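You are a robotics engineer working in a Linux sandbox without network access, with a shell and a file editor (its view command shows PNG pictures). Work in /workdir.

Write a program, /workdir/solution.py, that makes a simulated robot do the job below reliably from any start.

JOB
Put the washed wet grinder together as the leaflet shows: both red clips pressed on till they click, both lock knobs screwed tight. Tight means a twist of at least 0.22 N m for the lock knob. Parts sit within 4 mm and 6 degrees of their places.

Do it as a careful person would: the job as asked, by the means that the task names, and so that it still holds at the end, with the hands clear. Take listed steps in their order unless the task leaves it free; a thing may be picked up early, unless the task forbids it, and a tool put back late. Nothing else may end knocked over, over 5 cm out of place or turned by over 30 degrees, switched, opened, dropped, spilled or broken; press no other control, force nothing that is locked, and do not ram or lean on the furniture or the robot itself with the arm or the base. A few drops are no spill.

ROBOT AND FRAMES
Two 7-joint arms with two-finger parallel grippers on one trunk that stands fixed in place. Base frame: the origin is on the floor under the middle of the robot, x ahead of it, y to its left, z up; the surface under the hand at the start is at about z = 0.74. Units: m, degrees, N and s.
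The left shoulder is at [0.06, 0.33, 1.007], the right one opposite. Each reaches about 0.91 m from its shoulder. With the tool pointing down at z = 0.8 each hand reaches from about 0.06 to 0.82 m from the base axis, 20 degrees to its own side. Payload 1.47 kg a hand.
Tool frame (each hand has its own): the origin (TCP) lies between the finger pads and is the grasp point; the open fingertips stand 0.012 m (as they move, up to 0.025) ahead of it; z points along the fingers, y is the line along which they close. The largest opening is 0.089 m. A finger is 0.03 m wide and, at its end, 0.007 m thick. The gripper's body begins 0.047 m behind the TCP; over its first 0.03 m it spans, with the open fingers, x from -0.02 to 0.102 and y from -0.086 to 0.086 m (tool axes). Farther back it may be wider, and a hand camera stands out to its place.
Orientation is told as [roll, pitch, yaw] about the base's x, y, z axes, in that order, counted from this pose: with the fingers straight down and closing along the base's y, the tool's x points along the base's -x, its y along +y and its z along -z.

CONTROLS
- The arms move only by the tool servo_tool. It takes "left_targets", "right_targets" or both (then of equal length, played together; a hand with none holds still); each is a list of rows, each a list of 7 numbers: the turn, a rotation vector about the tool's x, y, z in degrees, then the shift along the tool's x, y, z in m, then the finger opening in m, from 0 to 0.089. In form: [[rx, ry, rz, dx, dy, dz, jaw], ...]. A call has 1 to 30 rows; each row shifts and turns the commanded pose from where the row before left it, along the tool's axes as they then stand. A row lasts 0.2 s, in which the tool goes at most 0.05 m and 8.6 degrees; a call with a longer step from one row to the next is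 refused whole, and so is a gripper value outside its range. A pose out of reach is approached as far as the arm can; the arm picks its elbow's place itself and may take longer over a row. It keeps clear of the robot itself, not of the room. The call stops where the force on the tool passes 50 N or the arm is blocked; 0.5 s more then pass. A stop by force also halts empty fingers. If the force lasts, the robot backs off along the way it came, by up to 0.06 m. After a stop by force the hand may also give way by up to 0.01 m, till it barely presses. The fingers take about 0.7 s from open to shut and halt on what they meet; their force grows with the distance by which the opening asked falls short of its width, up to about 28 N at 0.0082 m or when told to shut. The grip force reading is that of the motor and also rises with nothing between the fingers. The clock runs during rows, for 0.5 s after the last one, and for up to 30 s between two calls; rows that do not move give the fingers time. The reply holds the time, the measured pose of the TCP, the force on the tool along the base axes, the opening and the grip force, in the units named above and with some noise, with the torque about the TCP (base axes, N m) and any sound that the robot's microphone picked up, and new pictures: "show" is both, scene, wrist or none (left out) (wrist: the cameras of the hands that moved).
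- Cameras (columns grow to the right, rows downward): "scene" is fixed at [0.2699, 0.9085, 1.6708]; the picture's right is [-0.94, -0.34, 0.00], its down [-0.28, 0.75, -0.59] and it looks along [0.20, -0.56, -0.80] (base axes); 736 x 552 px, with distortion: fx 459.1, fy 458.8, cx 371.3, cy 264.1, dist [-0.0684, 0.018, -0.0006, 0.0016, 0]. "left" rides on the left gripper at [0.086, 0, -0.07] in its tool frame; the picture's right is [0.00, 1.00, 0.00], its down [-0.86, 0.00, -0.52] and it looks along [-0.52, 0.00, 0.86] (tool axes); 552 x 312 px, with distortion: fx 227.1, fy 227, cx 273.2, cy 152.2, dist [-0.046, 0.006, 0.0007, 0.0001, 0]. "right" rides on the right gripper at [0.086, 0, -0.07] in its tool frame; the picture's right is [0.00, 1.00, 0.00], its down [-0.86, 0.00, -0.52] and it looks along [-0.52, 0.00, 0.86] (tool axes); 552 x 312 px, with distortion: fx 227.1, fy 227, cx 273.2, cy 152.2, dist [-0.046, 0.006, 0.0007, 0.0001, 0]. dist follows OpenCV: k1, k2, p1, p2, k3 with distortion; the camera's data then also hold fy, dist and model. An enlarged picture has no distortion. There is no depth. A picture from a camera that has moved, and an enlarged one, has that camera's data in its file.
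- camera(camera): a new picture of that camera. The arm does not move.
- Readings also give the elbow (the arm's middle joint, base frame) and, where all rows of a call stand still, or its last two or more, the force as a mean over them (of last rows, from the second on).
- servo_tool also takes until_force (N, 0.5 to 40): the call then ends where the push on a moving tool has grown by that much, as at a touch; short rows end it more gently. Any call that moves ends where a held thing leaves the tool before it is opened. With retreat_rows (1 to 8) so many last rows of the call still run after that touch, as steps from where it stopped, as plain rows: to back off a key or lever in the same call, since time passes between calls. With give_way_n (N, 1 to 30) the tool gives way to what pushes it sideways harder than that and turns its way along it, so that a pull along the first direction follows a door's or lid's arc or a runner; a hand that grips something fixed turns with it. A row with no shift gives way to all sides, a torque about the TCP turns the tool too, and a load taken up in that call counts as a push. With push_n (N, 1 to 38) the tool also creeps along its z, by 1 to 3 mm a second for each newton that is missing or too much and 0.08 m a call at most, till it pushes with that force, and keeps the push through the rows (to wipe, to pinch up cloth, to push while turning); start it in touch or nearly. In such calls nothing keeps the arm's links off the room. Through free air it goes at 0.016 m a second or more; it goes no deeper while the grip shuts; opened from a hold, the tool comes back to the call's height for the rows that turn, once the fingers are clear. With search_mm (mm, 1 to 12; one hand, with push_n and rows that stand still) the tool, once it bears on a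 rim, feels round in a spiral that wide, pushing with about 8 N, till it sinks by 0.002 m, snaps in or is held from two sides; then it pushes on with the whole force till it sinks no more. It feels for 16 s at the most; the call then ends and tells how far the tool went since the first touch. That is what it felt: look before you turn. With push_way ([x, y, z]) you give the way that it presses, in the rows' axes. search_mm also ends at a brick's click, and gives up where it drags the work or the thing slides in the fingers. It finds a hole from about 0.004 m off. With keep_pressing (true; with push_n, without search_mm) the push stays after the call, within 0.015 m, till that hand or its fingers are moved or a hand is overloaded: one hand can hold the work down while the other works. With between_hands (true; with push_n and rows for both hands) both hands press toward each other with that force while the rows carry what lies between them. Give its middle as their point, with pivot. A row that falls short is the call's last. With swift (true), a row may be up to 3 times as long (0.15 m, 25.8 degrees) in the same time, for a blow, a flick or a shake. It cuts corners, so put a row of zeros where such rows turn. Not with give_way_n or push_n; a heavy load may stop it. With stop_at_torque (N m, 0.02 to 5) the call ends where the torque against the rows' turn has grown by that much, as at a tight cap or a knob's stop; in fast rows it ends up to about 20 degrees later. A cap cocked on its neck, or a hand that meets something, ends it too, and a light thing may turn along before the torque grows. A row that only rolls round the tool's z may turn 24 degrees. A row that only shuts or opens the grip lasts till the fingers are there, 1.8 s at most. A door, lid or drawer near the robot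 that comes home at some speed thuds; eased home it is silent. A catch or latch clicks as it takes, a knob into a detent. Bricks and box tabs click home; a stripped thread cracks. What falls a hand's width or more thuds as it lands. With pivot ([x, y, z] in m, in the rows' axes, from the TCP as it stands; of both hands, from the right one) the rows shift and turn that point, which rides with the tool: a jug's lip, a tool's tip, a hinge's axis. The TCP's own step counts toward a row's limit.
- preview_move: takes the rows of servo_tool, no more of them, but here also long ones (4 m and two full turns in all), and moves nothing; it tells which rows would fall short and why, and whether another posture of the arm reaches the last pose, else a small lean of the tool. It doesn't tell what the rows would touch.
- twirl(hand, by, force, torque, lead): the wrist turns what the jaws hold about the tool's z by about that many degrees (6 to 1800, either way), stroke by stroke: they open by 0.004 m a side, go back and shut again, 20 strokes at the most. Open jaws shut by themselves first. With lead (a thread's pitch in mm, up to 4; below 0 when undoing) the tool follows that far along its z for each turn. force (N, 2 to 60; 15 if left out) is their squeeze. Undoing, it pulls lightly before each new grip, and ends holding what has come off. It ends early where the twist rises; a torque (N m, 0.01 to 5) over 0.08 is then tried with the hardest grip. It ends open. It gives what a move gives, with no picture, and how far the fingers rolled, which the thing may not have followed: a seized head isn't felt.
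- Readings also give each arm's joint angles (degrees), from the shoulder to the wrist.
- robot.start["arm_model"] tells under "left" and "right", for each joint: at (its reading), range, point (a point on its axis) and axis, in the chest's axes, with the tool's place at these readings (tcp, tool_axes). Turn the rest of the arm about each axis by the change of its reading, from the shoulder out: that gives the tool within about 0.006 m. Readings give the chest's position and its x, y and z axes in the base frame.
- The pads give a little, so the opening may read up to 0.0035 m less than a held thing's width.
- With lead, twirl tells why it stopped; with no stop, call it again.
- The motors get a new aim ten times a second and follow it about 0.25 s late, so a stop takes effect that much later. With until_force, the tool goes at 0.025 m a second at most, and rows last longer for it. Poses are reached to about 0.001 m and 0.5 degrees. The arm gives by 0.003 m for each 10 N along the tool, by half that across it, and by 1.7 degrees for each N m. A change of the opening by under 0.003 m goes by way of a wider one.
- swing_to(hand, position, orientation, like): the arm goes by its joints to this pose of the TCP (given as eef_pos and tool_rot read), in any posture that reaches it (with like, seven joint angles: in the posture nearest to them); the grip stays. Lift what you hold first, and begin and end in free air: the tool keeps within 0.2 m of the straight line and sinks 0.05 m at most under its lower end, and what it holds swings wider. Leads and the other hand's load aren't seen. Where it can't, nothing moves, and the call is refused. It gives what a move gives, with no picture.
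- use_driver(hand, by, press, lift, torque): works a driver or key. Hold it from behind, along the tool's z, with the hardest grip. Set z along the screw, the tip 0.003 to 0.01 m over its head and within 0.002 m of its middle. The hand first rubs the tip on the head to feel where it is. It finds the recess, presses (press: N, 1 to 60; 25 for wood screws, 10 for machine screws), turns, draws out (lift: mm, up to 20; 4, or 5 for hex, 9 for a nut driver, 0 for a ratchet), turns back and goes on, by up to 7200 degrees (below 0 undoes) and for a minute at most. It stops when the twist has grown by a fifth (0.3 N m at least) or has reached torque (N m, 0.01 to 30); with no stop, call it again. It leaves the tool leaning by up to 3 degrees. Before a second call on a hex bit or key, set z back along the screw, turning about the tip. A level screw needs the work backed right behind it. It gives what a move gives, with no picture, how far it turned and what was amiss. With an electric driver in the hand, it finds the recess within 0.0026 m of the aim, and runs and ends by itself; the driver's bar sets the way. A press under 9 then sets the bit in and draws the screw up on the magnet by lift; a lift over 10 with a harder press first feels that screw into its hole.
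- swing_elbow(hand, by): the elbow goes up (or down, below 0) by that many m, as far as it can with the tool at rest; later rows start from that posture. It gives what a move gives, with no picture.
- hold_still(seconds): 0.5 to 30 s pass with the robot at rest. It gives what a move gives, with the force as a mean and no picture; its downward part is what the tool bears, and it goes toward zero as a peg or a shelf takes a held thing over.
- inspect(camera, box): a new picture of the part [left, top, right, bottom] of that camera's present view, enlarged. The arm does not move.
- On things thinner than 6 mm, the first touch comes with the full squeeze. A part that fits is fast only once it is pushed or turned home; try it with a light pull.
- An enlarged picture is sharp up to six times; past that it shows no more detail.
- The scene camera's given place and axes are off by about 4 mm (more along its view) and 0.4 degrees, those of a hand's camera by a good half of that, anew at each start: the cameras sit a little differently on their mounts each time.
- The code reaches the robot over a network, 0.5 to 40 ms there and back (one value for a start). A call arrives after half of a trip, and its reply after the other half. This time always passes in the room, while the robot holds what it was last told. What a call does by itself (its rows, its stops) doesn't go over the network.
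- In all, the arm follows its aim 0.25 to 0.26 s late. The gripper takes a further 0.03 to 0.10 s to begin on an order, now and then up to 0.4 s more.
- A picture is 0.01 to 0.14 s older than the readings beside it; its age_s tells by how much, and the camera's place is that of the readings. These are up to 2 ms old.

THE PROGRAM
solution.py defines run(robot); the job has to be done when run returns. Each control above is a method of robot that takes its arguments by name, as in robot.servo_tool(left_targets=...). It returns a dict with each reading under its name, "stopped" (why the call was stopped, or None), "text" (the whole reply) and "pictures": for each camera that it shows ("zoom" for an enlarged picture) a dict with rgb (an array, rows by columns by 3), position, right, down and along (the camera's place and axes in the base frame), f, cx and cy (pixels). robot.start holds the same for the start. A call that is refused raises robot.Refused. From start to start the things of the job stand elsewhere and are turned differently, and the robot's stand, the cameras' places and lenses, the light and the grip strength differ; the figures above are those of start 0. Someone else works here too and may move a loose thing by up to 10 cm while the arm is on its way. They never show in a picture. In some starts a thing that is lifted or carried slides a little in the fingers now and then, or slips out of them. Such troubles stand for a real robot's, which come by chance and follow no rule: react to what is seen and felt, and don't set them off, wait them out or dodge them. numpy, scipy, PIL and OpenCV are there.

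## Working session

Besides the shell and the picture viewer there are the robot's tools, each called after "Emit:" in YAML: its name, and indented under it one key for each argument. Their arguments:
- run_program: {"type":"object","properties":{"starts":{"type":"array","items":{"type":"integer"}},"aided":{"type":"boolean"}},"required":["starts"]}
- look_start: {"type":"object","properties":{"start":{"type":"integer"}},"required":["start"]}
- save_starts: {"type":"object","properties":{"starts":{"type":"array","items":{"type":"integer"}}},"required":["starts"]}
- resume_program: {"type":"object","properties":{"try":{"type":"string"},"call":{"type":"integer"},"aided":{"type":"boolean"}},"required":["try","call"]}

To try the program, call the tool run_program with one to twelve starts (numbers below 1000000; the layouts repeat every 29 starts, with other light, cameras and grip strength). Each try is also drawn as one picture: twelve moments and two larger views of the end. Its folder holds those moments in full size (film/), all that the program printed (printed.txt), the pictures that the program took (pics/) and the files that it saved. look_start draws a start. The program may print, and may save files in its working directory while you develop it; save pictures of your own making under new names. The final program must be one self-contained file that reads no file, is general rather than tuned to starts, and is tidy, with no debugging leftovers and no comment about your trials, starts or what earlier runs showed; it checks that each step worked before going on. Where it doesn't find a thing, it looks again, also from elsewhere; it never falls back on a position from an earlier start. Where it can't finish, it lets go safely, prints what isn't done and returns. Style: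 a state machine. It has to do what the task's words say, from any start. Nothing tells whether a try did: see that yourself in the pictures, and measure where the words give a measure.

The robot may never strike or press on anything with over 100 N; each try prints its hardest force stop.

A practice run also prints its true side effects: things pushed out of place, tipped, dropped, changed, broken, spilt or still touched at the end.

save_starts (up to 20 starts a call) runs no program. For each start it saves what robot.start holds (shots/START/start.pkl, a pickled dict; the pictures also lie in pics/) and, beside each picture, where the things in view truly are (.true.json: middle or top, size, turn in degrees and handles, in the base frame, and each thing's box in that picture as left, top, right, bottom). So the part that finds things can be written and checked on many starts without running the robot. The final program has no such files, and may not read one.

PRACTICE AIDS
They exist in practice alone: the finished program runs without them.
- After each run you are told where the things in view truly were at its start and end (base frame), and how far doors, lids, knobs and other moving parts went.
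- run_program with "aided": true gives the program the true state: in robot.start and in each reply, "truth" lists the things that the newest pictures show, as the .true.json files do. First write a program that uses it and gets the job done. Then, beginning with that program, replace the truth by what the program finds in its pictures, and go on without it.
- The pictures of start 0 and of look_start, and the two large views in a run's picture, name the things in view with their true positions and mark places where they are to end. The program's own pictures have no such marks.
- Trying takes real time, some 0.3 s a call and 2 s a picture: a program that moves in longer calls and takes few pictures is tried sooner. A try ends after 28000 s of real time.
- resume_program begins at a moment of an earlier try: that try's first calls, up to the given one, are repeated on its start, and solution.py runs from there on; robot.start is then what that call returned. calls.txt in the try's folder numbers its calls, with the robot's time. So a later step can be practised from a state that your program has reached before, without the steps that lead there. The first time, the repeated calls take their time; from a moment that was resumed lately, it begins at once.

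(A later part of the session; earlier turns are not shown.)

```bash
cd /workdir && cp -r src src_old9 && cat src/e_bench.py
```

```text
# ---------------------------------------------------------------- room to move

LINK_RADIUS = 0.06
MOST_SLACK = 0.007
SIDE_ROOM = 0.51


def tangled(joints):
    """Whether the wrist is bent backward or turned over."""
    forearm, wrist = np.degrees(joints[4:6])
    return abs(forearm) > 110 or wrist < -25


class Bench:
    """What stands on the worktop, and the ways round it."""

    def __init__(self, rig):
        self.rig = rig
        self.things = [Thing(PEDESTAL, shift(*hand.shoulder[:2], TABLE)) for hand in rig.hands]
        self.places = np.zeros((0, 2))

    @property
    def extent(self):
        """The corners of the part of the worktop that things have been seen on."""
        return self.places.min(0), self.places.max(0)

    def note_places(self):
        middles = [thing.middle[:2] for thing in self.things if thing.kind is not PEDESTAL]
        self.places = np.r_[self.places, np.reshape(middles, (-1, 2))]

    def all(self, kind):
        return [thing for thing in self.things if thing.kind is kind]

    def one(self, kind):
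        return self.all(kind)[0]

    def loose(self, *kinds):
        return [thing for thing in self.things if thing.kind in (kinds or HANDLES) and not thing.support]

    def missing(self):
        """The kinds of which too few have been seen clearly."""
        return [kind for kind in LARGE + SMALL if sum(thing.score > CLEAR for thing in self.all(kind)) < kind.count]

    def shelves(self):
        """The large things on which a dropped part may land, each with the middle of a level top of it."""
        return [(thing, (thing.frame @ top)[:3, 3]) for kind, top in SHELVES for thing in self.all(kind)]

    def ground(self, thing):
        """The point under the thing's middle on the nearest shelf, or else on the worktop."""
        x, y, z = thing.middle
        levels = [top[2] for shelf, top in self.shelves()
                  if shelf is not thing and top[2] < z and shelf.gap([[x, y, top[2] - 4 * MM]], 0.01) < 0]
        return np.array([x, y, max(levels, default=TABLE)])

    def correct(self, thing, frame):
        """Take a new pose for a thing, and for all that is fitted on it."""
        change = frame @ inverse(thing.frame)
        for rider in self.things:
            if rider.support is thing:
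                self.correct(rider, change @ rider.frame)
        thing.frame = frame

    def screens(self, *skip):
        return [(thing.kind.bulk, thing.frame) for thing in self.things if thing not in skip]

    def gap(self, points, skip=(), cap=0.04):
        """The least distance from the points to any thing, or to the side of the work space."""
        low, high = points.min(0), points.max(0)
        side = min(-SIDE_ROOM, self.rig.right.reading("eef_pos")[1] - 0.12, self.places[:, 1].min(initial=0) - 0.17)
        gaps = [cap, low[1] - side]
        for thing in self.things:
            middle, size = thing.middle, np.linalg.norm(thing.kind.high - thing.kind.middle) + cap
            if thing not in skip and (low < middle + size).all() and (high > middle - size).all():
                gaps.append(thing.gap(points, cap))
        return min(gaps)

    def arms_apart(self, hand, joints, other_joints):
        lines = hand.outline(joints)[:, None] - self.rig.other(hand).outline(other_joints)
        return np.linalg.norm(lines, axis=2).min() - 2 * LINK_RADIUS

    def arm_room(self, hand, joints, other_joints):
        """How much room the arm's links have to spare, from the things and from the other arm."""
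        links = hand.links(joints)
        return min((self.arms_apart(hand, joints, other_joints) - 0.042) / 4, (links[:, 0].min() + 0.2) / 4,
                   self.gap(links, self.all(PEDESTAL) + [hand.load], 0.1) - LINK_RADIUS)

    def body(self, hand):
        """Points on the hand and on what it holds, in the tool's frame."""
        parts = list(hand_points(round(hand.width / MM)))
        if hand.load:
            parts.append(apply(hand.load.in_hand, hand.load.kind.bulk.point))
        return np.concatenate(parts)

    def floor(self, hand):
        """The height at which the hand is above any loose part, wherever that may have been put."""
        return max([TABLE] + [thing.top for thing in self.loose() if thing is not hand.load]) + 0.015

    def arch(self, hand, poses, margin):
        """The poses, lifted like a taut string over the floor and over what stands in the way."""
        body, floor, heights = self.body(hand), self.floor(hand), []
        for frame in poses:
            points = apply(frame, body)
            least = max(0.0, floor - points[:, 2].min())
            lift = next((lift for lift in np.arange(least, 0.45, 0.012)
                         if self.gap(points + lift * UP, [hand.load]) >= margin), None)
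            if lift is None:
                return None
            heights.append(frame[2, 3] + lift)
        lifted = [height > frame[2, 3] for height, frame in zip(heights, poses)]
        heights = [max([heights[i]] + [heights[k] for k in (i - 1, i + 1) if 0 <= k < len(poses) and lifted[k]])
                   for i in range(len(poses))]
        for i, k in itertools.combinations(range(len(poses)), 2):
            heights[i:k + 1] = np.maximum(heights[i:k + 1], np.linspace(heights[i], heights[k], k + 1 - i))
        descent = apply(poses[-1], body) + np.arange(0, heights[-1] - poses[-1][2, 3], 0.015)[:, None, None] * UP
        if any(self.gap(points, [hand.load]) < 4 * MM for points in descent):
            return None
        return [raised(frame, height - frame[2, 3]) for height, frame in zip(heights, poses)] + [poses[-1]]

    def legs(self, hand, poses, slack, may_tangle=True):
        """The poses, cut where the elbow has to be swung up again; None if the arm can't follow them."""
        joints, other_joints, legs = hand.joints, self.rig.other(hand).joints, [[]]
        least = min(-slack, self.arm_room(hand, joints, other_joints) - MM)
        reach = max(REACH, hand.stretch(joints) + 4 * MM)
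        twists = np.maximum(np.radians([120, 171]), np.abs(joints[4::2]) + 0.05)
        for count, frame in enumerate(poses):
            joints = hand.solve(frame, joints, reach=reach)
            if joints is None or (np.abs(joints[4::2]) > twists).any():
                return None
            if count > 1 and self.arm_room(hand, joints, other_joints) < least:
                return None
            legs[-1].append(frame)
            level = hand.levelled(joints) if count % 3 == 2 and count < len(poses) - 3 else None
            if level is not None:
                joints = level
                legs.append([])
        return legs if may_tangle or not tangled(joints) else None

    def route(self, hand, goal):
        """A clear way for the hand to the goal, in legs, or None."""
        goal_joints = hand.posture(goal)
        margins = (0.03, 0.0), (0.014, 0.003), (0.009, MOST_SLACK)
        levels = [True] if hand.load and hand.load.kind is DRUM or min(lean(hand.tool), lean(goal)) > 170 else [True, False]
        for (margin, slack), bulge, level in itertools.product(margins, (0.0, -0.08, 0.07, -0.16), levels):
            poses = self.arch(hand, hand.sweep(goal, goal_joints, bulge, level), margin)
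            legs = poses and self.legs(hand, poses, slack, tangled(hand.joints) or tangled(goal_joints))
            if legs:
                return legs
        return None

    def take_route(self, hand, goal):
        hand.raise_elbow()
        for poses in self.route(hand, goal) or ():
            stopped = hand.follow(poses, 0.035 if hand.load else 0.048, 7.0 if hand.load else 8.4)
            if stopped is SHORT:
                return
            if stopped:
                raise Setback(stopped)
            hand.raise_elbow()

    def can_swing(self, hand, goal, goal_joints):
        """Whether a swing is sure to be clear: it keeps within 0.2 m of the straight line and sinks 0.05 m at most."""
        ends, other_joints = np.array([hand.tool[:3, 3], goal[:3, 3]]), self.rig.other(hand).joints
        radius = distance(hand.tool, goal) / 2 + 0.25
        offsets = grid(radius, 0.02).reshape(-1, 3)
        lowest = ends[:, 2].min() - 0.05 - self.body(hand)[:, 2].max()
        swept = np.r_[ends.mean(0)[:2], lowest] + offsets[np.linalg.norm(offsets, axis=1) < radius]
        rooms = [self.arm_room(hand, joints, other_joints) for joints in np.linspace(hand.joints, goal_joints, 24)]
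        return (lowest > self.floor(hand) and self.gap(swept, self.all(PEDESTAL) + [hand.load]) > 0.01
                and min(rooms) > min(rooms[0], 0.0) - MM)

    def unwind(self, hand):
        """Rise, then swing by the joints to a plain posture; tells whether the hand has moved."""
        start, height = hand.tool, TABLE + 0.35 + self.body(hand)[:, 2].max()
        postures = hand.plain_postures(height)
        if not postures or np.abs(postures[0][1] - hand.joints).max() < 0.2 or (hand.load and hand.load.kind is DRUM):
            return False
        climb = height - start[2, 3]
        for rise in (climb, climb / 2, climb / 4) if climb > 0 else ():
            poses = [hand.above(start, share * rise) for share in (0.25, 0.5, 0.75, 1.0)]
            if self.legs(hand, poses, MOST_SLACK):
                hand.follow(poses, 0.03)
                break
        for goal, joints in postures:
            if self.can_swing(hand, goal, joints):
                with contextlib.suppress(Refusal):
                    hand.swing(goal, joints)
                    return True
        return not hand.is_at(start)

    def has_room(self, hand, goal):
        joints = hand.posture(goal)
        return (joints is not None and self.arm_room(hand, joints, self.rig.other(hand).joints) > -MOST_SLACK
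                and self.gap(apply(goal, self.body(hand)), [hand.load]) > 4 * MM)

    def travel(self, hand, goal):
        """Take the hand to the goal, if need be by way of a plain posture; tells whether it got there."""
        for _ in range(4) if not hand.is_at(goal) and self.has_room(hand, goal) else ():
            if tangled(hand.joints):
                self.unwind(hand)
            start = hand.tool
            self.take_route(hand, goal)
            if hand.is_at(goal) or (distance(hand.tool, start) < 0.05 and not self.unwind(hand)):
                break
        return hand.is_at(goal)

    def make_way(self, hand):
        """Park the hand that isn't about to work; where it has no way, the other one is parked first."""
        other = self.rig.other(hand)
        if not self.travel(other, other.park) and self.travel(hand, hand.park):
            self.travel(other, other.park)


# ---------------------------------------------------------------- grips

class Grip:
    """The tool's pose in a part's frame; the fingers shut across `width` and reach `depth` down beside the part."""

    def __init__(self, frame, width, depth, cost):
        self.frame, self.width, self.depth, self.cost = frame, width, depth, cost


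class Handle:
    """Where an upright part is gripped (mm, its own frame): the fingers shut across `width` at `centres`.

    They reach down to `lowest`; `yaws` are the ways the tool may face, `rolls` its turns round a stone's axle."""

    def __init__(self, width, centres, lowest, yaws, rolls=(0,), cost=0.0):
        self.width, self.centres, self.lowest = width * MM, np.array(centres) * MM, lowest * MM
        self.yaws, self.rolls, self.cost = yaws, rolls, cost

    def poses(self, pitch):
        """The tool aims at each centre; where slanting pads would end short of a narrow part's, they go on to cover it."""
        for centre, yaw, roll in itertools.product(self.centres, self.yaws, self.rolls):
            frame, reach = tool_pose((0, 0, 0), yaw, pitch), tip_reach(self.width)
            corners = apply(frame, [[x, 0, reach] for x in (-0.015, 0.015)]) + centre
            depth = (corners[:, 2].min() - self.lowest) / -frame[2, 2]
            if self.width < 0.025 and depth + reach < 0:
                onward = frame[:3, 2] * [1, 1, 0]
                centre = centre - onward * (depth + reach) / (onward @ onward)
            yield shift(*centre) @ turn("x", roll) @ frame @ shift(z=depth)


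ANY_WAY = range(0, 360, 15)
HANDLES = {  # the first one serves for fitting the part, the others only for moving it
    COUPLER: [Handle(56, [(0, 0, 8)], 2.5, ANY_WAY)],
    DRUM: [Handle(6, [(-100.5, 0, 100)], 74, (90, 270))],
    BUSH: [Handle(22, [(0, 0, 7)], 2.5, ANY_WAY)],
    CRADLE: [Handle(20, [(0, 0, 85)], 68, ANY_WAY)],
    STONE: [Handle(56, [(0, 0, 28)], 21.5, (0, 180)), Handle(56, [(0, 0, 28)], 21.5, (0, 180), (-24, -12, 12, 24), 0.5),
            Handle(46, [(0, 0, 28)], 34, (90, 270), cost=1.0)],
    CLIP: [Handle(27, [(-3, 0, 10), (3, 0, 10)], 4.5, (0, 180)), Handle(17, [(0, 0, 10)], 3, (90, 270), cost=0.5)],
    WIPER: [Handle(17.6, [(0, -3, 33)], 20, (90, 270)), Handle(15.8, [(0, 0, 42)], 36.5, (0, 180), cost=6.0)],
    LID: [Handle(39, [(0, 0, 18)], 12, ANY_WAY)],
    ARM: [Handle(40, [(105, 0, 7), (80, 0, 7)], 2.5, (0, 180)), Handle(40, [(128, 0, 7), (55, 0, 7)], 2.5, (0, 180), cost=2.0),
          Handle(49.6, [(173, -43, 7), (173, 43, 7)], 2.5, (90, 270), cost=6.0)],
    KNOB: [Handle(32, [(0, 0, 14)], 6, ANY_WAY)],
}
PITCHES = ((0,), (12, -12), (24, -24), (34, -34), (44, -44))


@functools.lru_cache(maxsize=None)
def upright_grips(kind, handles=None, tiers=None):
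    """The grips by the first so many handles, at the first so many tiers of pitch."""
    return [Grip(frame, handle.width, kind.high[2] - handle.lowest, 0.8 * tier + handle.cost)
            for handle in HANDLES[kind][:handles] for tier, group in enumerate(PITCHES[:tiers])
            for pitch in group for frame in handle.poses(pitch)]


def pinch(kind, before, after, yaw, pitch, cost):
    """A grip on a part resting at `before` that lets it be set down as at `after`, and the pose to let go at; or None.

    A wiper may be caught askew, since that only turns it about its own length."""
    before, after = turn("z", yaw) @ before, turn("z", yaw) @ after
    points, axes = apply(before, kind.look.point), tool_pose((0, 0, 0), 0, pitch)[:3, :3]
    across, askew = points[:, 1], 4 * MM if kind is WIPER else 0.05 * MM
    tips = apply(before, kind.middle) * [1, 0, 0] + [[x, 0, z] for x in np.arange(-0.024, 0.025, 1.5 * MM)
                                                     for z in np.arange(0, 0.04, MM)]
    corners = tips[:, None] + np.outer([-0.015, 0.015], axes[:, 0])
    drop = np.maximum(0, 2.4 * MM - apply(after @ inverse(before), corners)[..., 2].min(1))
    aside, _, behind = np.moveaxis((tips[:, None] - points) @ axes, 2, 0)
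    caught = (np.abs(aside) < 0.016) & (behind > -MM)
    low, high = np.where(caught, across, 1).min(1), np.where(caught, across, -1).max(1)
    bite = np.minimum(*((behind * (np.abs(aside) < 0.013) * (np.abs(across - edge[:, None]) < askew)).max(1)
                        for edge in (low, high)))
    off_centre = np.abs((apply(before, kind.middle) - tips) @ axes[:, 0])
    sound = (bite > 5 * MM) & (drop < 0.01) & (corners[..., 2].min(1) > 2.4 * MM) & (high - low > 0.011)
    best = np.argmax(sound - np.abs(bite - 0.018) - 0.2 * off_centre - 2 * drop)
    if not sound[best]:
        return None
    width, tip = high[best] - low[best], tips[best] + [0, (low[best] + high[best]) / 2, 0]
    frame = inverse(before) @ pose(tip, axes) @ shift(z=-tip_reach(width))
    return Grip(frame, width, points[:, 2].max() - corners[best, :, 2].min(), cost), raised(after, drop[best])


def swinging_pinches(kind, tilt, rolls):
    """Pinches that swing a fallen part up by as much as a quarter turn.

    The tool leans one way at first and the other way at last, less far to the side of its camera."""
    swing = tilt - 90 if tilt > 130 else min(tilt, 90)
    return list(filter(None, (pinch(kind, kind.resting(tilt, roll), kind.resting(tilt - swing, roll), yaw, share * swing, cost)
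                              for roll in rolls for yaw, share, cost in ((0, 0.58, 0.0), (180, -0.42, 2.0)))))


def level_grips(kind, rest):
    """Grips for moving a fallen part as it lies."""
    found = (pinch(kind, rest, rest, yaw, pitch, 0.8 * tier + 0.5 * (yaw % 180 > 0))
             for tier, group in enumerate(PITCHES) for pitch in group for yaw in range(0, 360, 90))
    return [grip for grip, _ in filter(None, found)]


# ---------------------------------------------------------------- planning

IMPOSSIBLE = math.inf
RELEASE = 0.008
HOVER = 0.022
HANGING = 58.0
FALLEN = 30.0
DEAR = 8.0


def alike(kind, frame):
    """The poses in which a part looks the same."""
    return [frame @ turn("z", angle) for angle in range(0, 360, kind.period or 15)]


class Move:
    """One part taken by one hand from where it lies to a target pose."""

    def __init__(self, cost, hand, thing, grip, opening, target):
        self.cost, self.hand, self.thing, self.grip = cost, hand, thing, grip
        self.opening, self.origin, self.target = opening, thing.frame, target


def cheapest(moves):
    return min(filter(None, moves), key=lambda move: move.cost, default=None)


class Planner:
    """Chooses hands, grips and places."""

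    def __init__(self, bench):
        self.bench, self.rig = bench, bench.rig
        self.parked = {hand: hand.posture(hand.park) for hand in self.rig.hands}
        self.movers = dict.fromkeys(self.rig.hands, 2.5)
        self.failed = []

    def arm_cost(self, hand, tool, rise):
        """The cost of the arm's posture with the tool at this pose, and straight above it."""
        cost, parked = 0.0, self.parked[self.rig.other(hand)]
        for frame in (tool, raised(tool, rise)):
            joints = hand.posture(frame)
            if joints is None or abs(joints[6]) > math.radians(153):
                return IMPOSSIBLE
            degrees, room = np.abs(np.degrees(joints)), self.bench.arm_room(hand, joints, parked)
            if room < -MOST_SLACK / 2:
                return IMPOSSIBLE
            cost = max(cost, (room < 0) * (12 - room / MM)
                       + (max(0, degrees[6] - 120) / 30) ** 2 + (max(0, degrees[3] - 158) / 12) ** 2
                       + (max(0, 62 - degrees[3]) / 14) ** 2 + (max(0, degrees[4] - 50) / 30) ** 2
                       + (max(0, 10 - math.degrees(joints[5])) / 25) ** 2
                       + (max(0, 0.07 - self.bench.arms_apart(hand, joints, parked)) / 0.02) ** 2)
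        return cost

    def hand_cost(self, tool, openings, thing, frame):
        """The cost of how near the hand comes to things, with `thing` standing at `frame`, and of a poor view."""
        tips, rest = (apply(tool, np.concatenate(points))
                      for points in zip(*(hand_points(round(opening / MM)) for opening in openings)))
        tips, rest = (np.r_[points, points + 0.018 * UP] for points in (tips, rest))
        tip_gap = self.bench.gap(tips, [thing], 0.012)
        rest_gap = min(self.bench.gap(rest, [thing], 0.02), Thing(thing.kind, frame).gap(apply(tool, PALM), 0.02),
                       rest[:, 2].min() - TABLE)
        if tip_gap < 1.2 * MM or rest_gap < 3.5 * MM or tips[:, 2].min() < TABLE + 1.5 * MM:
            return IMPOSSIBLE
        slant = 180 - lean(tool @ CAMERA)
        return (max(0, 0.01 - tip_gap) / 0.005) ** 2 + (max(0, 0.016 - rest_gap) / 0.007) ** 2 + max(0, slant - 35) / 15

    def history_cost(self, hand, tool):
        """A hand that has failed costs more, and most with a grip like the one that it failed with."""
        return sum(1 + 2 * (angle_between(tool, tried) < 40) for other, tried in self.failed if other is hand)

    def pick_cost(self, hand, thing, grip):
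        """The cost of taking the thing with this grip, and the best opening."""
        tool, width = thing.frame @ grip.frame, grip.width
        cost = self.arm_cost(hand, tool, 0.07) + self.history_cost(hand, tool)
        if cost == IMPOSSIBLE:
            return cost, None
        return min((cost + extra + self.hand_cost(tool, (width, width + spare), thing, thing.frame), width + spare)
                   for spare, extra in ((0.018, 0.0), (0.009, 0.6)))

    def put_cost(self, hand, thing, grip, target, rise):
        tool, openings = target @ grip.frame, (grip.width, grip.width + RELEASE)
        cost = self.arm_cost(hand, tool, rise)
        return cost if cost == IMPOSSIBLE else cost + self.hand_cost(tool, openings, thing, target)

    def best_move(self, hands, thing, grips, targets, rise):
        """The best way to take the thing to any of the target poses, or None; `hands` maps each to its cost."""
        def outlay(way):
            return hands[way[0]] + way[1].cost

        best, least, puts = None, IMPOSSIBLE, {}
        for start, ways in itertools.groupby(sorted(itertools.product(hands, grips), key=outlay), outlay):
            picks = [(*self.pick_cost(hand, thing, grip), hand, grip) for hand, grip in ways if start < least]
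            for (cost, opening, hand, grip), target in itertools.product(sorted(picks, key=lambda pick: pick[0]), targets):
                if start + cost < least:
                    key = (hand, grip.width, *np.round(target @ grip.frame, 3).flat)
                    if key not in puts:
                        puts[key] = self.put_cost(hand, thing, grip, target, rise)
                    total = start + cost + puts[key] + angle_between(thing.frame, target) / 600
                    if total < least:
                        best, least = Move(total, hand, thing, grip, opening, target), total
        return best

    def fitting(self, fitters, thing, seat, targets, tiers=4):
        """The best move that takes the thing straight to a seat, or None."""
        if thing.kind is DRUM:
            return self.rolling_move(fitters, thing, targets)
        grips = upright_grips(thing.kind, 1, 1 if seat.thread else tiers)
        return self.best_move(fitters, thing, grips, targets, seat.entry + 0.014)

    def free_spots(self, thing):
        """Places among the parts with room round them, those in easy reach of both hands first."""
        low, high = self.bench.extent
        spots = [np.array([x, y, TABLE]) for x in np.arange(low[0] + 0.02, high[0], 0.025)
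                 for y in np.arange(low[1], high[1], 0.025)]
        ring = np.c_[circle(thing.kind.radius, count=12), np.full(12, 0.005)]
        ring = np.r_[ring, ring * [0.5, 0.5, 1], [[0, 0, 0.005]]]
        ranked = []
        for spot in spots:
            room = self.bench.gap(spot + ring, [thing], 0.07)
            strain = sum((np.linalg.norm((spot - hand.shoulder)[:2]) - 0.48) ** 2 for hand in self.rig.hands)
            if room > 0.02 and spot[0] - thing.kind.radius > low[0] - 0.02:
                ranked.append((30 * strain + 20 * (0.07 - room), spot))
        kept = []
        for _, spot in sorted(ranked, key=lambda item: item[0]):
            if all(np.linalg.norm(spot - other) > 0.05 for other in kept):
                kept.append(spot)
        return kept[:8]

    def relay(self, thing, rest, move_on, move_to):
        """A move (from `move_to`) that rests the thing at a free spot where `move_on` finds its next move, or None."""
        kind, origin, best = thing.kind, thing.frame, None
        angles = range(0, 360 if lean(rest) > FALLEN else kind.period or 1, 45)
        for spot in self.free_spots(thing):
            for staged in turned(kind, spot, angles, rest):
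                thing.frame = staged
                onward = move_on()
                thing.frame = origin
                move = onward and (best is None or onward.cost < best.cost) and move_to(staged)
                if move:
                    move.cost += onward.cost
                    best = cheapest([best, move])
            if best:
                return best
        return None

    def staging(self, fitters, thing, seat, targets):
        """A move to a free spot from which an upright thing can be taken on to a seat, or None."""
        def move_to(staged):
            if thing.kind is DRUM:
                return self.rolling_move(self.movers, thing, alike(DRUM, staged))
            return self.best_move(self.movers, thing, upright_grips(thing.kind), alike(thing.kind, staged), 0.04)

        return self.relay(thing, np.eye(4), lambda: self.fitting(fitters, thing, seat, targets, 2), move_to)

    def righting(self, thing):
        """A move that stands a fallen thing up, or lays an overturned one on its side; else one that turns it to suit."""
        kind, tilt = thing.kind, lean(thing.frame)
        roll = math.degrees(math.atan2(thing.frame[2, 1], -thing.frame[2, 0]))
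        pinches = swinging_pinches(kind, tilt, range(0, 360, 90) if tilt > 170 else [roll])
        spots = self.free_spots(thing)

        def swing():
            moves = (cheapest(self.best_move(self.movers, thing, [grip], turned(kind, spot, range(0, 360, 30), after), 0.04)
                              for grip, after in pinches) for spot in spots)
            return next(filter(None, moves), None)

        direct = swing()
        if direct and direct.cost < DEAR + 4:
            return direct
        rest = kind.resting(tilt, roll)
        grips = level_grips(kind, rest)
        return cheapest([direct, self.relay(thing, rest, swing,
                                            lambda staged: self.best_move(self.movers, thing, grips, [staged], 0.04))])

    def clearing(self, thing):
        """A move that takes the loose part nearest to the thing away to a free spot, or None."""
        points = apply(thing.frame, thing.kind.bulk.point)
        gaps = {other: other.gap(points, 0.05) for other in self.bench.loose()
                if other is not thing and other.kind is not DRUM and lean(other.frame) < FALLEN}
        for other in sorted((other for other in gaps if gaps[other] < 0.05), key=gaps.get):
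            spots = [spot for spot in self.free_spots(other) if np.linalg.norm(spot - thing.middle) > other.kind.radius + 0.1]
            targets = [frame for spot in spots[:3] for frame in turned(other.kind, spot, range(0, 360, 60))]
            move = self.best_move(self.movers, other, upright_grips(other.kind), targets, 0.04)
            if move:
                return move
        return None

    def rolling_cost(self, hand, drum, frame, grip):
        """The cost of rolling the drum over its edge between standing at `frame` and hanging from the hand."""
        edge = apply(frame, [0.104, 0, -0.02])
        if edge[2] < TABLE:
            borne = edge[0] > self.bench.extent[0][0] - 0.02
        else:
            base = self.bench.one(BASE)
            borne = BASE.bulk.holds(apply(inverse(base.frame), [edge]), -0.011)[0]
        cost = self.hand_cost(frame @ grip.frame, (0.004, 0.024), drum, frame) if borne else IMPOSSIBLE
        for angle in np.linspace(0, HANGING, 4):
            if cost < IMPOSSIBLE:
                points = apply(tipped(frame, angle), DRUM.bulk.point)
                points = points[(points[:, 2] > frame[2, 3] + 0.025) | (edge[2] < TABLE)]
                gap = self.bench.gap(points, [drum, self.bench.one(COUPLER)], 0.025)
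                cost += IMPOSSIBLE if angle and gap < 0.004 else ((0.025 - gap) / 0.02) ** 2
                cost += self.arm_cost(hand, tipped(frame, angle) @ grip.frame, 0.1) / 4
        return cost

    def rolling_move(self, hands, drum, targets):
        """The drum is too heavy to be held level by friction, so it is rolled up, carried hanging and rolled down."""
        moves = []
        for hand, grip in itertools.product(hands, upright_grips(DRUM, 1, 1)):
            ups = [(self.rolling_cost(hand, drum, frame, grip) + self.history_cost(hand, frame @ grip.frame), frame)
                   for frame in alike(DRUM, drum.frame)]
            downs = [(self.rolling_cost(hand, drum, on_foot(target), grip), target) for target in targets]
            for (up, origin), (down, target) in itertools.product(ups, downs):
                if up + down < IMPOSSIBLE:
                    cost = hands[hand] + up + down + angle_between(origin, target) / 200
                    moves.append(Move(cost, hand, drum, grip, 0.024, target))
                    moves[-1].origin = origin
        return cheapest(moves)


def on_foot(target):
    """Where the drum would stand on its foot; on the coupler it sits a little higher."""
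    return raised(target, -3 * MM) if target[2, 3] > TABLE + 0.04 else target
```

```bash
cd /workdir && cat src/g_eyes.py && sed -n 240,390p src/c_vision.py
```

```text
# ---------------------------------------------------------------- finding and measuring

BEHIND = np.array([0.85, 0.22, TABLE])
CUBE = np.array(list(itertools.product((-1, 1), repeat=3)))
SUPPORT_SPREAD = {BASE: spread(0.6, 0.6, 0.2, 0.03, 0.03, 0.15), DRUM: spread(1.5, 1.5, 0.3, 0.1, 0.1, 0),
                  CRADLE: spread(1, 1, 0.3, 0.25, 0.25, 8)}
SLIDES = ((0, 0), (5, 0), (-5, 0), (10, 0), (2, 10), (2, -10), (15, 0), (10, 10), (10, -10), (20, 0), (25, 0))


def nearest_alike(kind, frame, like):
    """Of the poses in which the part looks as at `frame`, the one turned most nearly as `like`."""
    twist = heading(inverse(frame) @ like)
    return frame @ turn("z", twist - wrap(twist, kind.period) if kind.period else twist)


def squared(kind, frame):
    """A stone is rolled upright about its axle, and a part within a few degrees of a way to rest is laid exactly so."""
    axes = frame[:3, :3] @ rotation([-math.atan2(frame[2, 1], frame[2, 2]) * (kind is STONE), 0, 0])
    ups = [axes @ (rest @ turn("z", angle))[2, :3] for rest in kind.rests for angle in range(0, 360, kind.period or 2)]
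    up = max(ups, key=lambda way: way[2])
    if up[2] > math.cos(math.radians(4)):
        axes = rotation(cross(up, UP)) @ axes
    return pose(apply(frame, kind.middle), axes) @ shift(*-kind.middle)


def pad_frame(tool):
    """The middle of the pads, with y across them and z upward along them."""
    across = tool[:3, 1]
    upward = unit(UP - across * across[2])
    return pose(apply(tool, [0, 0, 0.01]), np.c_[cross(across, upward), across, upward])


def overlap(thing, other):
    """Whether two things would take up the same room."""
    def core(one):
        return apply(one.frame, one.kind.middle + 0.7 * (one.kind.bulk.point - one.kind.middle))
    return min(thing.gap(core(other), 0.01), other.gap(core(thing), 0.01)) < 0


class Eyes:
    """Finds things and measures them with the cameras.

    `dropped` is a part as it left the fingers, till it is taken again; `mirages` were wrongly taken for it."""

    def __init__(self, bench):
        self.bench, self.rig = bench, bench.rig
        self.overviews, self.mirages = [], []
        self.all_upright, self.dropped = True, None

    def zoom(self, hand, points, margin):
        return hand.close_up((np.asarray(points)[:, None] + margin * CUBE).reshape(-1, 3))

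    def zoom_on(self, hand, kind, frame, margin):
        view = self.zoom(hand, apply(frame, kind.box), margin)
        if view is None:
            raise Setback(f"the {kind.name} is out of view")
        return view

    def look_from(self, hand, point, range_, spin, slant=0):
        """Aim the camera at the point, as near the slant as the arm allows; tells whether the hand got there."""
        goals = [hand.aim(point, range_, spin, outward) for outward in (0, 15, 31, 45)]
        for goal in sorted(goals, key=lambda goal: abs(180 - lean(goal @ CAMERA) - slant)):
            if self.bench.gap(apply(goal, self.bench.body(hand))) > 0.025 and self.bench.travel(hand, goal):
                hand.wait()
                return True
        return False

    def look_out(self, point, range_, spins):
        """Bring a camera over the point; gives its hand, or None."""
        for hand in self.rig.hands[::1 if point[1] > -0.05 else -1]:
            self.bench.make_way(hand)
            if any(self.look_from(hand, point, range_, spin) for spin in spins):
                hand.set_jaw(max(hand.jaw, WIDE * (self.bench.gap(apply(hand.tool, hand_points(89)[1])) > 0.02)))
                return hand
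        return None

    # finding

    def find_leaflet(self):
        """The leaflet stands behind the machine. It is the tallest thing, so it is placed before the arms reach out."""
        hand = self.rig.left
        self.bench.make_way(hand)
        for spin in (30, 60, 330, 300):
            if self.look_from(hand, BEHIND + 0.12 * UP, 0.6, spin, 55) and self.place_leaflet(hand.picture()):
                return

    def place_leaflet(self, view):
        """Fit the leaflet to this overview and the earlier ones together; tells whether it shows clearly in this one."""
        self.overviews.append(view)
        known = self.bench.all(LEAFLET)
        frames = [fit(LEAFLET.look, guess.frame, self.overviews, spread(8, 8, 0, 0, 0, 2), 0.012)
                  for guess in known + sightings(view, LEAFLET, BEHIND, 0.3, [])]
        if not frames:
            return False
        frame = max(frames, key=lambda frame: evidence(LEAFLET, frame, self.overviews, [], 4 * MM))
        self.bench.things = [thing for thing in self.bench.things if thing not in known] + [Thing(LEAFLET, frame)]
        return Match(view, LEAFLET.look, frame).quality(4 * MM) > CLEAR

    def rests(self, kind):
        return UPRIGHT if self.all_upright else kind.rests

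    def scan(self, hand, view):
        """Take in what the hand's camera shows; each likely thing is tried in an enlarged picture."""
        along = view.frame[:3, 2]
        centre = view.eye + along * (TABLE - view.eye[2]) / along[2]
        for kind in LARGE + SMALL:
            if sum(thing.score > SURE for thing in self.bench.all(kind)) == kind.count:
                continue
            screens = self.bench.screens(*[thing for thing in self.bench.things if thing.score <= SURE and (
                thing.kind in SMALL or thing.kind is kind)])
            guesses = sightings(view, kind, centre, 0.42, screens, self.rests(kind))
            if self.dropped and self.dropped.kind is kind:
                guesses = sorted(guesses + self.sight_on_shelves(view, kind, screens), key=self.trust, reverse=True)
            for guess in guesses[:kind.count + 1]:
                if self.trust(guess) > 0.25:
                    self.confirm(hand, guess, screens)

    def sight_on_shelves(self, view, kind, screens):
        return [guess for shelf, top in self.bench.shelves() if kind in SMALL and view.inside(view.project(top))
                for guess in sightings(view, kind, top, shelf.kind.radius, screens, kind.rests)
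                if self.bench.ground(Thing(kind, guess.frame))[2] == top[2]]

    def trust(self, sighting):
        """Its score; that of a dropped part counts for less far from where it fell, and for nothing at a mirage."""
        if not self.dropped or self.dropped.kind is not sighting.kind:
            return sighting.score
        middle = apply(sighting.frame, sighting.kind.middle)
        if any(np.linalg.norm(middle - mirage.middle) < 0.03 for mirage in self.mirages):
            return 0.0
        return sighting.score - float(np.clip(np.linalg.norm((middle - self.dropped.middle)[:2]) - 0.3, 0, 0.2))

    def confirm(self, hand, guess, screens):
        kind, thing = guess.kind, Thing(guess.kind, guess.frame)
        if any(other.score > SURE for other in self.rivals(thing)):
            return
        best = self.sight_closely(hand, kind, guess.frame, screens, self.rests(kind))
        if best and self.trust(best) > SEEN:
            thing = Thing(kind, best.frame, self.trust(best))
            thing.sighting, thing.upset, rivals = best, len(self.rests(kind)) > 1, self.rivals(thing)
            if all(rival.score < thing.score for rival in rivals):
                self.bench.things = [other for other in self.bench.things if other not in rivals] + [thing]

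    def rivals(self, thing):
        """The known things that can't be right if this one is."""
        neighbours = SMALL if thing.foot[2] > TABLE + 5 * MM else SMALL + LARGE + (PEDESTAL,)
        rivals = [other for other in self.bench.things if other.kind in neighbours and overlap(thing, other)]
        twins = sorted((other for other in self.bench.all(thing.kind) if other not in rivals), key=lambda twin: -twin.score)
        return rivals + twins[thing.kind.count - 1:]

    def sight_closely(self, hand, kind, frame, screens, rests):
        """The pose of a thing expected at `frame`, from an enlarged picture; another must show clearly better."""
        view = self.zoom(hand, apply(frame, kind.box), 0.012)
        if view is None:
            return None
        first = Sighting(view, kind, frame, 3 * MM, screens)
        others = [Sighting(view, kind, reversed_about(frame, [0, 0, 0]), 3 * MM, screens)] if kind is WIPER else []
        if first.score < 0.55 and kind is not BASE:
            others += sight_near(view, kind, Thing(kind, frame).foot, 0.02 if kind is WIPER else 0.012, screens, rests)
        return best_first([first] + [other for other in others if other.score > first.score + 0.04])[0]

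    def relocate(self, hand, thing):
        """Measure a loose thing anew; tells whether it is still about where it was."""
        if thing.middle[2] > TABLE + 0.085:
            frame = self.measure_fitted(hand, thing)
            thing.frame = thing.frame if frame is None else frame
            return frame is not None
        rest = raised(thing.frame, -thing.foot[2])
        best = self.sight_closely(hand, thing.kind, thing.frame, self.bench.screens(thing), [rest])
        if best is None or best.score <= SEEN:
            return False
        thing.frame, thing.score, thing.sighting = nearest_alike(thing.kind, best.frame, thing.frame), best.score, best
        return True

    def view_round(self, thing):
        """Enlarged pictures of a thing, taken at a slant from several sides."""
        views, place = [], thing.middle
        hand = self.look_out(place, 0.3, (180, 90, 270))
        for spin in range(30, 360, 60) if hand else ():
            if any(self.look_from(hand, place, range_, spin, 31) for range_ in (0.2, 0.28)):
                views.append(self.zoom(hand, [place], thing.kind.radius + 0.012))
        return [view for view in views if view]

    def tell_rest(self, thing, views):
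        """Find how a thing lies, taking it as upright and flat in doubt; tells whether the views show it at all."""
        def merit(frame):
            return evidence(kind, frame, views, screens) * (1 + 0.03 * (lean(frame) < FALLEN))

        kind, screens, place = thing.kind, self.bench.screens(thing), self.bench.ground(thing)
        frames = [sighting.frame for view, rest in itertools.product(views[::1 + len(views) // 5], kind.rests)
                  for sighting in sight_near(view, kind, place, 0.016, screens, [rest])[:1]]
        frames = [fit(kind.look, frame, views, spread(3, 3, 0, 0, 0, 8), 3 * MM, screens, pose(apply(frame, kind.middle)))
                  for frame in [thing.frame] + frames + [reversed_about(frame, kind.middle) for frame in frames]]
        crowded = self.bench.gap(apply(thing.frame, kind.bulk.point), [thing]) < 0.02
        expected, thing.frame = thing.frame, max(frames, key=merit)
        if crowded:
            propped = max(perches(views, kind, [expected, thing.frame], screens), key=merit)
            if merit(propped) > 1.15 * max(0.0, merit(thing.frame)):
                thing.frame = squared(kind, propped)
                thing.frame = raised(thing.frame, max(0.0, self.bench.ground(thing)[2] - thing.foot[2]))
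        score = agreement(kind, thing.frame, views, screens)
        thing.score = max(thing.score, score)
        return score > SEEN

    def recheck(self, hand, view):
        """Forget the loose things in plain view that are no longer where they were."""
        for thing in self.bench.loose():
            plain = Match(view, thing.kind.look, thing.frame, self.bench.screens(thing)).share > 0.9
            if plain and not self.relocate(hand, thing):
                self.bench.things.remove(thing)

    def view_machine(self):
        """Pictures of the whole machine from above."""
        hands = (self.look_out(self.bench.one(BASE).middle, 0.36, [spin]) for spin in (180, 90, 270))
        return [hand.picture() for hand in hands if hand]

    def find_machine(self, views):
        """Find anew where the base stands and how the cradle is turned; what is fitted on them goes along."""
        base = self.bench.one(BASE)
        self.find_again(base, [guess.frame for view in views
                               for guess in sightings(view, BASE, np.r_[base.middle[:2], TABLE], 0.16, [])], views)
        for cradle in self.bench.all(CRADLE):
            if cradle.support:
                self.find_again(cradle, [cradle.frame @ turn("z", angle) for angle in range(-90, 90, 4)], views)

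    def find_again(self, thing, guesses, views):
        """Move a thing to the best of the guesses, if the views bear that out clearly better than its known pose."""
        kind, screens = thing.kind, [(drum.kind.bulk, drum.frame) for drum in self.bench.all(DRUM) if thing.support]
        guess = max([thing.frame] + guesses, key=lambda frame: evidence(kind, frame, views, screens, 3 * MM))
        frame = fit(kind.look, guess, views, spread(*(0.5, 0.5) if thing.support else (8, 8), 0, 0, 0, 4), 4 * MM, screens)
        if agreement(kind, frame, views, screens) > max(0.2, agreement(kind, thing.frame, views, screens) + 0.12):
            self.bench.correct(thing, frame)

    # measuring

    def calibrate(self, hand):
        """Measure the base from several sides, and with it how the camera sits on the hand."""
        base = self.bench.one(BASE)
        known = self.rig.other(hand).calibrated
        drive, studs = apply(base.frame, [[0, 0, 0.09], [STUD_X * MM, 0, 0.235]])
        ring = apply(base.frame, np.c_[circle(108), np.full(48, 84)] * MM)
        pair = apply(base.frame, [[STUD_X * MM, y * MM, 0.235] for y in (-STUD_Y, STUD_Y)])
        self.bench.make_way(hand)
        views = []
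        for point, range_, spin in ((drive, 0.22, 270), (studs, 0.18, 270), (studs, 0.18, 180), (drive, 0.28, 180),
                                    (drive, 0.22, 90), (studs, 0.18, 90), (studs, 0.2, 30), (drive, 0.27, 30)):
            if self.look_from(hand, point, range_, spin):
                views += ([self.zoom(hand, [drive], 0.012), self.zoom(hand, ring, 0)] if point is drive
                          else [self.zoom(hand, pair, 0.022)])
        views = [view for view in views if view]
        if len(views) < (3 if known else 6):
            return
        screens = self.bench.screens(base)
        unsure = spread(0.6, 0.6, 0.2, 0.03, 0.03, 0.15) if known else spread(6, 6, 0.5, 0.01, 0.01, 2)
        frame = fit_coarsely(BASE.look, base.frame, views, unsure)
        for reach in (3 * MM, 1.5 * MM):
            frame = fit(BASE.look, frame, views, unsure, reach, screens, mount_unsure=spread(3, 3, 3, 0.4, 0.4, 0.4))
        hand.calibrated = agreement(BASE, frame, views, screens) > SURE
        if not hand.calibrated:
            hand.mount[:] = np.eye(4)
        elif not known:
            base.frame, base.score = frame, 1.0

    def refit(self):
        """Place the things anew along their lines of sight, now that the cameras are known better."""
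        for thing in self.bench.loose():
            if thing.sighting:
                eye, middle = thing.sighting.view.eye, thing.middle
                ray = apply(thing.sighting.view.frame, thing.sighting.line) - eye
                thing.frame = shift(*(eye + ray * (middle[2] - eye[2]) / ray[2] - middle)) @ thing.frame

    def measure_grip(self, hand, thing, grip):
        """Where the thing is in the shut hand while it still stands; all but the drum are pushed to the pads' middle."""
        hand.wait()
        view = self.zoom_on(hand, thing.kind, thing.frame, 0.006)
        pads, start, unsure = pad_frame(view.tool), thing.frame, spread(3, 3, 0.1, 0.1, 0.1, 5)
        if thing.kind is not DRUM:
            aside = apply(inverse(view.tool) @ start, grip.frame[:3, 3])[1]
            start, unsure = shift(*-aside * pads[:3, 1]) @ start, spread(3, 0.2, 0.1, 0.1, 0.1, 5)
        thing.frame = fit(thing.kind.look, start, [view], unsure, 2.5 * MM, self.bench.screens(thing), pads)
        thing.in_hand = inverse(view.tool) @ thing.frame

    def measure_slide(self, hand):
        """Allow for any slide of the held thing, which goes down along the pads and round their middle."""
        thing, shape = hand.load, hand.load.kind.look
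        hand.wait()
        view = self.zoom_on(hand, thing.kind, hand.tool @ thing.in_hand, 0.012)
        held, screens, pads = view.tool @ thing.in_hand, self.bench.screens(thing), pad_frame(view.tool)
        match = Match(view, shape, held, screens)
        rated, hidden = [(match.quality() + 0.03, held)], match.share < 0.45 * Match(view, shape, held).share
        for drop, tilt in () if hidden else SLIDES:
            start = pads @ shift(z=-drop * MM) @ turn("y", tilt) @ inverse(pads) @ held
            frame = fit(shape, start, [view], spread(0.7, 0.3, 4, 0.5, 5, 2), 3 * MM, screens, pads)
            match, (x, _, z) = Match(view, shape, frame, screens), apply(inverse(view.tool) @ frame, thing.kind.bulk.point).T
            pinched = ((np.abs(x) < 0.015) & (z < tip_reach(hand.width) - MM)).any()
            climb = apply(frame @ inverse(held), pads[:3, 3])[2] - pads[2, 3]
            if pinched and len(match.index) > 15 and match.quality() > SEEN:
                rated.append((match.quality() - 0.02 * bool(drop) - 0.04 * max(0.0, climb / MM - 1.5), frame))
            if max(quality for quality, _ in rated) > 0.55:
                break
        thing.frame = max(rated, key=lambda item: item[0])[1]
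        thing.in_hand = inverse(view.tool) @ thing.frame

    def view_support(self, hand, support, seat):
        """Pictures of what the held part is to sit on: of all of it, and of the seat."""
        hand.wait()
        views = [self.zoom(hand, apply(support.frame, support.kind.box), 0), self.zoom(hand, [seat[:3, 3]], 0.035)]
        views = [view for view in views if view]
        for view in views:
            view.screens.append((hand.load.kind.bulk, view.tool @ hand.load.in_hand))
        return views

    def measure_support(self, hand, support, views):
        """The support's pose as this hand's camera sees it."""
        screens, start = self.bench.screens(support, hand.load), support.frame
        if support.support:
            start = raised(start, (support.support.frame @ support.seat.frame)[2, 3] - start[2, 3])
        frame = fit(support.kind.look, start, views, SUPPORT_SPREAD[support.kind], 3 * MM, screens)
        if agreement(support.kind, frame, views, screens) < 0.2:
            return support.frame
        if support.support:
            self.bench.correct(support, frame)
        return frame

    def measure_fitted(self, hand, thing, *guesses):
        """The pose of a part on the machine, or None if it shows neither where it was left nor at any of the guesses."""
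        hand.wait()
        kind, screens = thing.kind, self.bench.screens(thing)
        view = self.zoom_on(hand, kind, thing.frame, 0.024 if kind is WIPER else 0.008)
        starts = [thing.frame, *guesses] + ([reversed_about(thing.frame, [0, 0, 0])] if kind is WIPER else [])
        frames = [fit(kind.look, start, [view], spread(1.5, 1.5, 1.5, 1.5, 1.5, 5), 2.5 * MM, screens,
                      pose(apply(start, kind.middle))) for start in starts]
        frame = max(frames, key=lambda frame: evidence(kind, frame, [view], screens))
        return frame if agreement(kind, frame, [view], screens) > SEEN else None


def tints(colours):
    logs = np.log(np.asarray(colours, np.float32) + 8)
    return np.stack([logs.mean(-1), logs[..., 0] - logs[..., 1], logs[..., 2] - logs[..., 1]], -1)


def tint_at(kind, foot, screens):
    """A part's colour against what it rests on at that point."""
    under = [shape for shape, frame in screens if shape.holds(apply(inverse(frame), [foot - 4 * MM * UP]))[0]]
    return kind.tint - next((other.tint for other in LARGE if other.bulk in under), 0.0)


def tint_misfit(view, kind, frame, screens):
    """How far the colour within the part's outline is from its own, in units of the usual scatter."""
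    foot = Thing(kind, frame).foot
    covered = view.silhouette(screens + view.screens, foot[2])
    outline = view.silhouette([(kind.bulk if kind in (DRUM, LID) else kind.look, frame)])
    width = max(1, round(2 * MM / view.pixel_size(frame[:3, 3])))
    inner, near, far = (change(outline, np.ones((2 * steps * width + 1,) * 2, np.uint8))
                        for change, steps in ((cv2.erode, 1), (cv2.dilate, 2), (cv2.dilate, 9)))
    inner, around = inner > covered, (far > near) > covered
    if inner.sum() < 3 or around.sum() < 3:
        return 9.0
    seen = tints(np.percentile(view.rgb[inner], 75 if kind is BUSH else 50, 0)) - tints(np.median(view.rgb[around], 0))
    colourful = np.linalg.norm(kind.tint[1:])
    return float(np.linalg.norm((seen - tint_at(kind, foot, screens)) / [0.25, *[0.06 + 0.25 * colourful] * 2]))


def blobs(view, kind, tint, centre, half, covered):
    """Places near the centre, at its height, where a patch of the part's size stands out by that tint."""
    places = centre + grid(half, 2.5 * MM)
    pixels = view.project(places)
    free = lookup(1 - covered, pixels, cv2.BORDER_CONSTANT).astype(np.float32)
    free *= places[..., 0] > NEAREST
    colours = lookup(view.image(0.7), pixels)
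    colours = tints(cv2.dilate(colours, np.ones((3, 3))) if tint[0] > 0 else colours) * free[..., None]
    size = min(kind.radius, 0.05) / (2.5 * MM)
    weight = cv2.GaussianBlur(free, (0, 0), 0.4 * size)
    colours = cv2.GaussianBlur(colours, (0, 0), 0.4 * size) / (weight[..., None] + 1e-3) * np.float32([1, 3, 3])
    way, full, merits = unit(tint * [1, 3, 3]), np.linalg.norm(tint * [1, 3, 3]), []
    for step in np.round(circle(1.5 * size * (1.5 if kind is CRADLE else 1), count=8)).astype(int):
        contrast = colours - np.roll(colours, step, (0, 1))
        along = contrast @ way
        merit = along - 0.6 * np.linalg.norm(contrast - along[..., None] * way, axis=2)
        merits.append(np.where(np.roll(weight, step, (0, 1)) > 0.3, merit, 0.3 * full))
    merit = np.sort(merits, 0)[1:4].mean(0) * (free > 0.5)
    peaks = (merit == cv2.dilate(merit, np.ones((2 * int(size) + 1,) * 2))) & (merit > 0.12 * full)
    return places[peaks][np.argsort(-merit[peaks])[:kind.count + 4]]


def outlines(view, kind, centre, half, covered, count):
    """Places near the centre where the picture's edges run like those of an upright round part."""
    tile, step = 0.05, 2 * MM
    places = centre + grid(half, 2 * tile).reshape(-1, 3)
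    found = [sweep_edges({view: covered}, kind.look, [shift(*place)], grid(tile, step).reshape(-1, 3), step)[0]
             for place in places[view.inside(view.project(places), -25) & (places[:, 0] > NEAREST - tile)]]
    return [frame[:3, 3] for score, frame in sorted(found, key=lambda item: -item[0])[:count] if score > 0.25]


class Sighting:
    """A guess at a part's pose, fitted to a view and marked by how well the view bears it out."""

    def __init__(self, view, kind, frame, reach, screens):
        self.view, self.kind = view, kind
        pivot = pose(apply(frame, kind.middle))
        self.frame = fit(kind.look, frame, [view], spread(8, 8, 0, 0, 0, 10), reach, screens, pivot)
        self.line = apply(inverse(view.frame) @ self.frame, kind.middle)
        match = Match(view, kind.look, self.frame, screens)
        self.share, self.quality = match.share, match.quality()
        self.misfit = tint_misfit(view, kind, self.frame, screens)
        off_colour = np.clip(0.1 * (self.misfit - 1.5), 0.0, 0.2 if kind in LARGE else 1.0)
        self.score = self.quality - off_colour - 0.5 * max(0.0, 0.8 - self.share)


def turned(kind, place, angles, rest=UPRIGHT[0]):
    """Poses of a part with its middle over the place, which is on the surface that it rests on."""
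    middle = apply(rest, kind.middle) * [1, 1, 0]
    return [shift(*place) @ turn("z", angle) @ shift(*-middle) @ rest for angle in angles]


def reversed_about(frame, point):
    """The pose turned half round the upright through one of its points."""
    pivot = pose(apply(frame, point))
    return pivot @ turn("z", 180) @ inverse(pivot) @ frame


def distinct(found, count):
    """The best of the (score, frame) pairs that are turned well apart."""
    kept = []
    for score, frame in found:
        if score > max(0.12, 0.6 * found[0][0]) and all(angle_between(frame, other) > 25 for other in kept):
            kept.append(frame)
    return kept[:count]


def sight_near(view, kind, place, half, screens, rests=UPRIGHT):
    """The likeliest poses of a part that rests within `half` of the place."""
    covered = view.silhouette(screens + view.screens, place[2])
    step = max(2 * MM, kind.radius / 20, half / 8)
    angles = np.arange(0, kind.period or 1, 1.3 * math.degrees(step / kind.radius))
    frames = [frame for rest in rests
              for frame in turned(kind, place, angles if rest[2, 2] ** 2 > 0.9 else np.arange(0, 360, 10), rest)]
    found = sweep_edges({view: covered}, kind.look, frames, grid(half, step).reshape(-1, 3), step)
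    return best_first([Sighting(view, kind, frame, step, screens) for frame in distinct(found, 2 + len(rests))])


def perches(views, kind, starts, screens):
    """The likeliest pose, near those given, of a part that may be propped up; and the same with each other side up."""
    def refined(frame):
        return fit(kind.look, frame, views, spread(3, 3, 3, 6, 6, 10), step, screens, pose(apply(frame, kind.middle)))

    step = max(3 * MM, kind.radius / 25)
    offsets = np.array(list(itertools.product(np.arange(-9, 10) * step, repeat=3)))
    tilts = np.radians(np.r_[[[0, 0]], circle(12, count=6), circle(24, count=12)])
    frames = [pose(apply(start, kind.middle), rotation([*tilt, 0]) @ (turn("z", angle) @ start)[:3, :3]) @ shift(*-kind.middle)
              for start, tilt, angle in itertools.product(starts, tilts, (-15, 0, 15) if kind.period else [0])]
    found = sweep_edges({view: view.silhouette(view.screens) for view in views}, kind.look, frames, offsets, step)
    best = max((refined(frame) for _, frame in found[:5]), key=lambda frame: evidence(kind, frame, views, screens))
    return [refined(best @ shift(*kind.middle) @ turn("y", tilt) @ turn("z", twist) @ shift(*-kind.middle))
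            for tilt in range(0, 360 if len(kind.rests) > 1 else 1, 90) for twist in range(0, 90 if kind is COUPLER else 1, 30)]


def sightings(view, kind, centre, half, screens, rests=UPRIGHT):
    """The likeliest poses of parts of a kind that rest within `half` of the centre, at the centre's height."""
    covered = view.silhouette(screens + view.screens, centre[2])
    if kind in SMALL:
        height = UP * min(kind.middle[2], 0.02)
        places = list(blobs(view, kind, tint_at(kind, centre, screens), centre + height, half, covered) - height)
        if not kind.period:
            places += [place for place in outlines(view, kind, centre, half, covered, kind.count + 2)
                       if all(np.linalg.norm(place - other) > 0.006 for other in places)]
        near = max(0.008 if len(rests) == 1 else 0.016, 0.4 * kind.radius)
        return best_first([sighting for place in places
                           for sighting in sight_near(view, kind, place, near, screens, rests)[:1]])
    step = 10 * MM
    offsets = grid(half, step).reshape(-1, 3)
    offsets = offsets[view.inside(view.project(centre + offsets), -20) & (centre[0] + offsets[:, 0] > NEAREST)]
    if not len(offsets):
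        return []
    angles = np.arange(-130, -50, 4) if kind is LEAFLET else np.arange(0, kind.period or 1, 15 if kind is BASE else 8)
    found = []
    for frame in distinct(sweep_edges({view: covered}, kind.look, turned(kind, centre, angles), offsets, step), 2):
        frames = [frame @ turn("z", angle) for angle in (np.arange(-12, 13, 2) if kind.period else [0])]
        frame = sweep_edges({view: covered}, kind.look, frames, grid(0.02, 4 * MM).reshape(-1, 3), 4 * MM)[0][1]
        found.append(Sighting(view, kind, frame, 4 * MM, screens))
    return best_first(found)


def best_first(found):
    return sorted(found, key=lambda sighting: -sighting.score)
```

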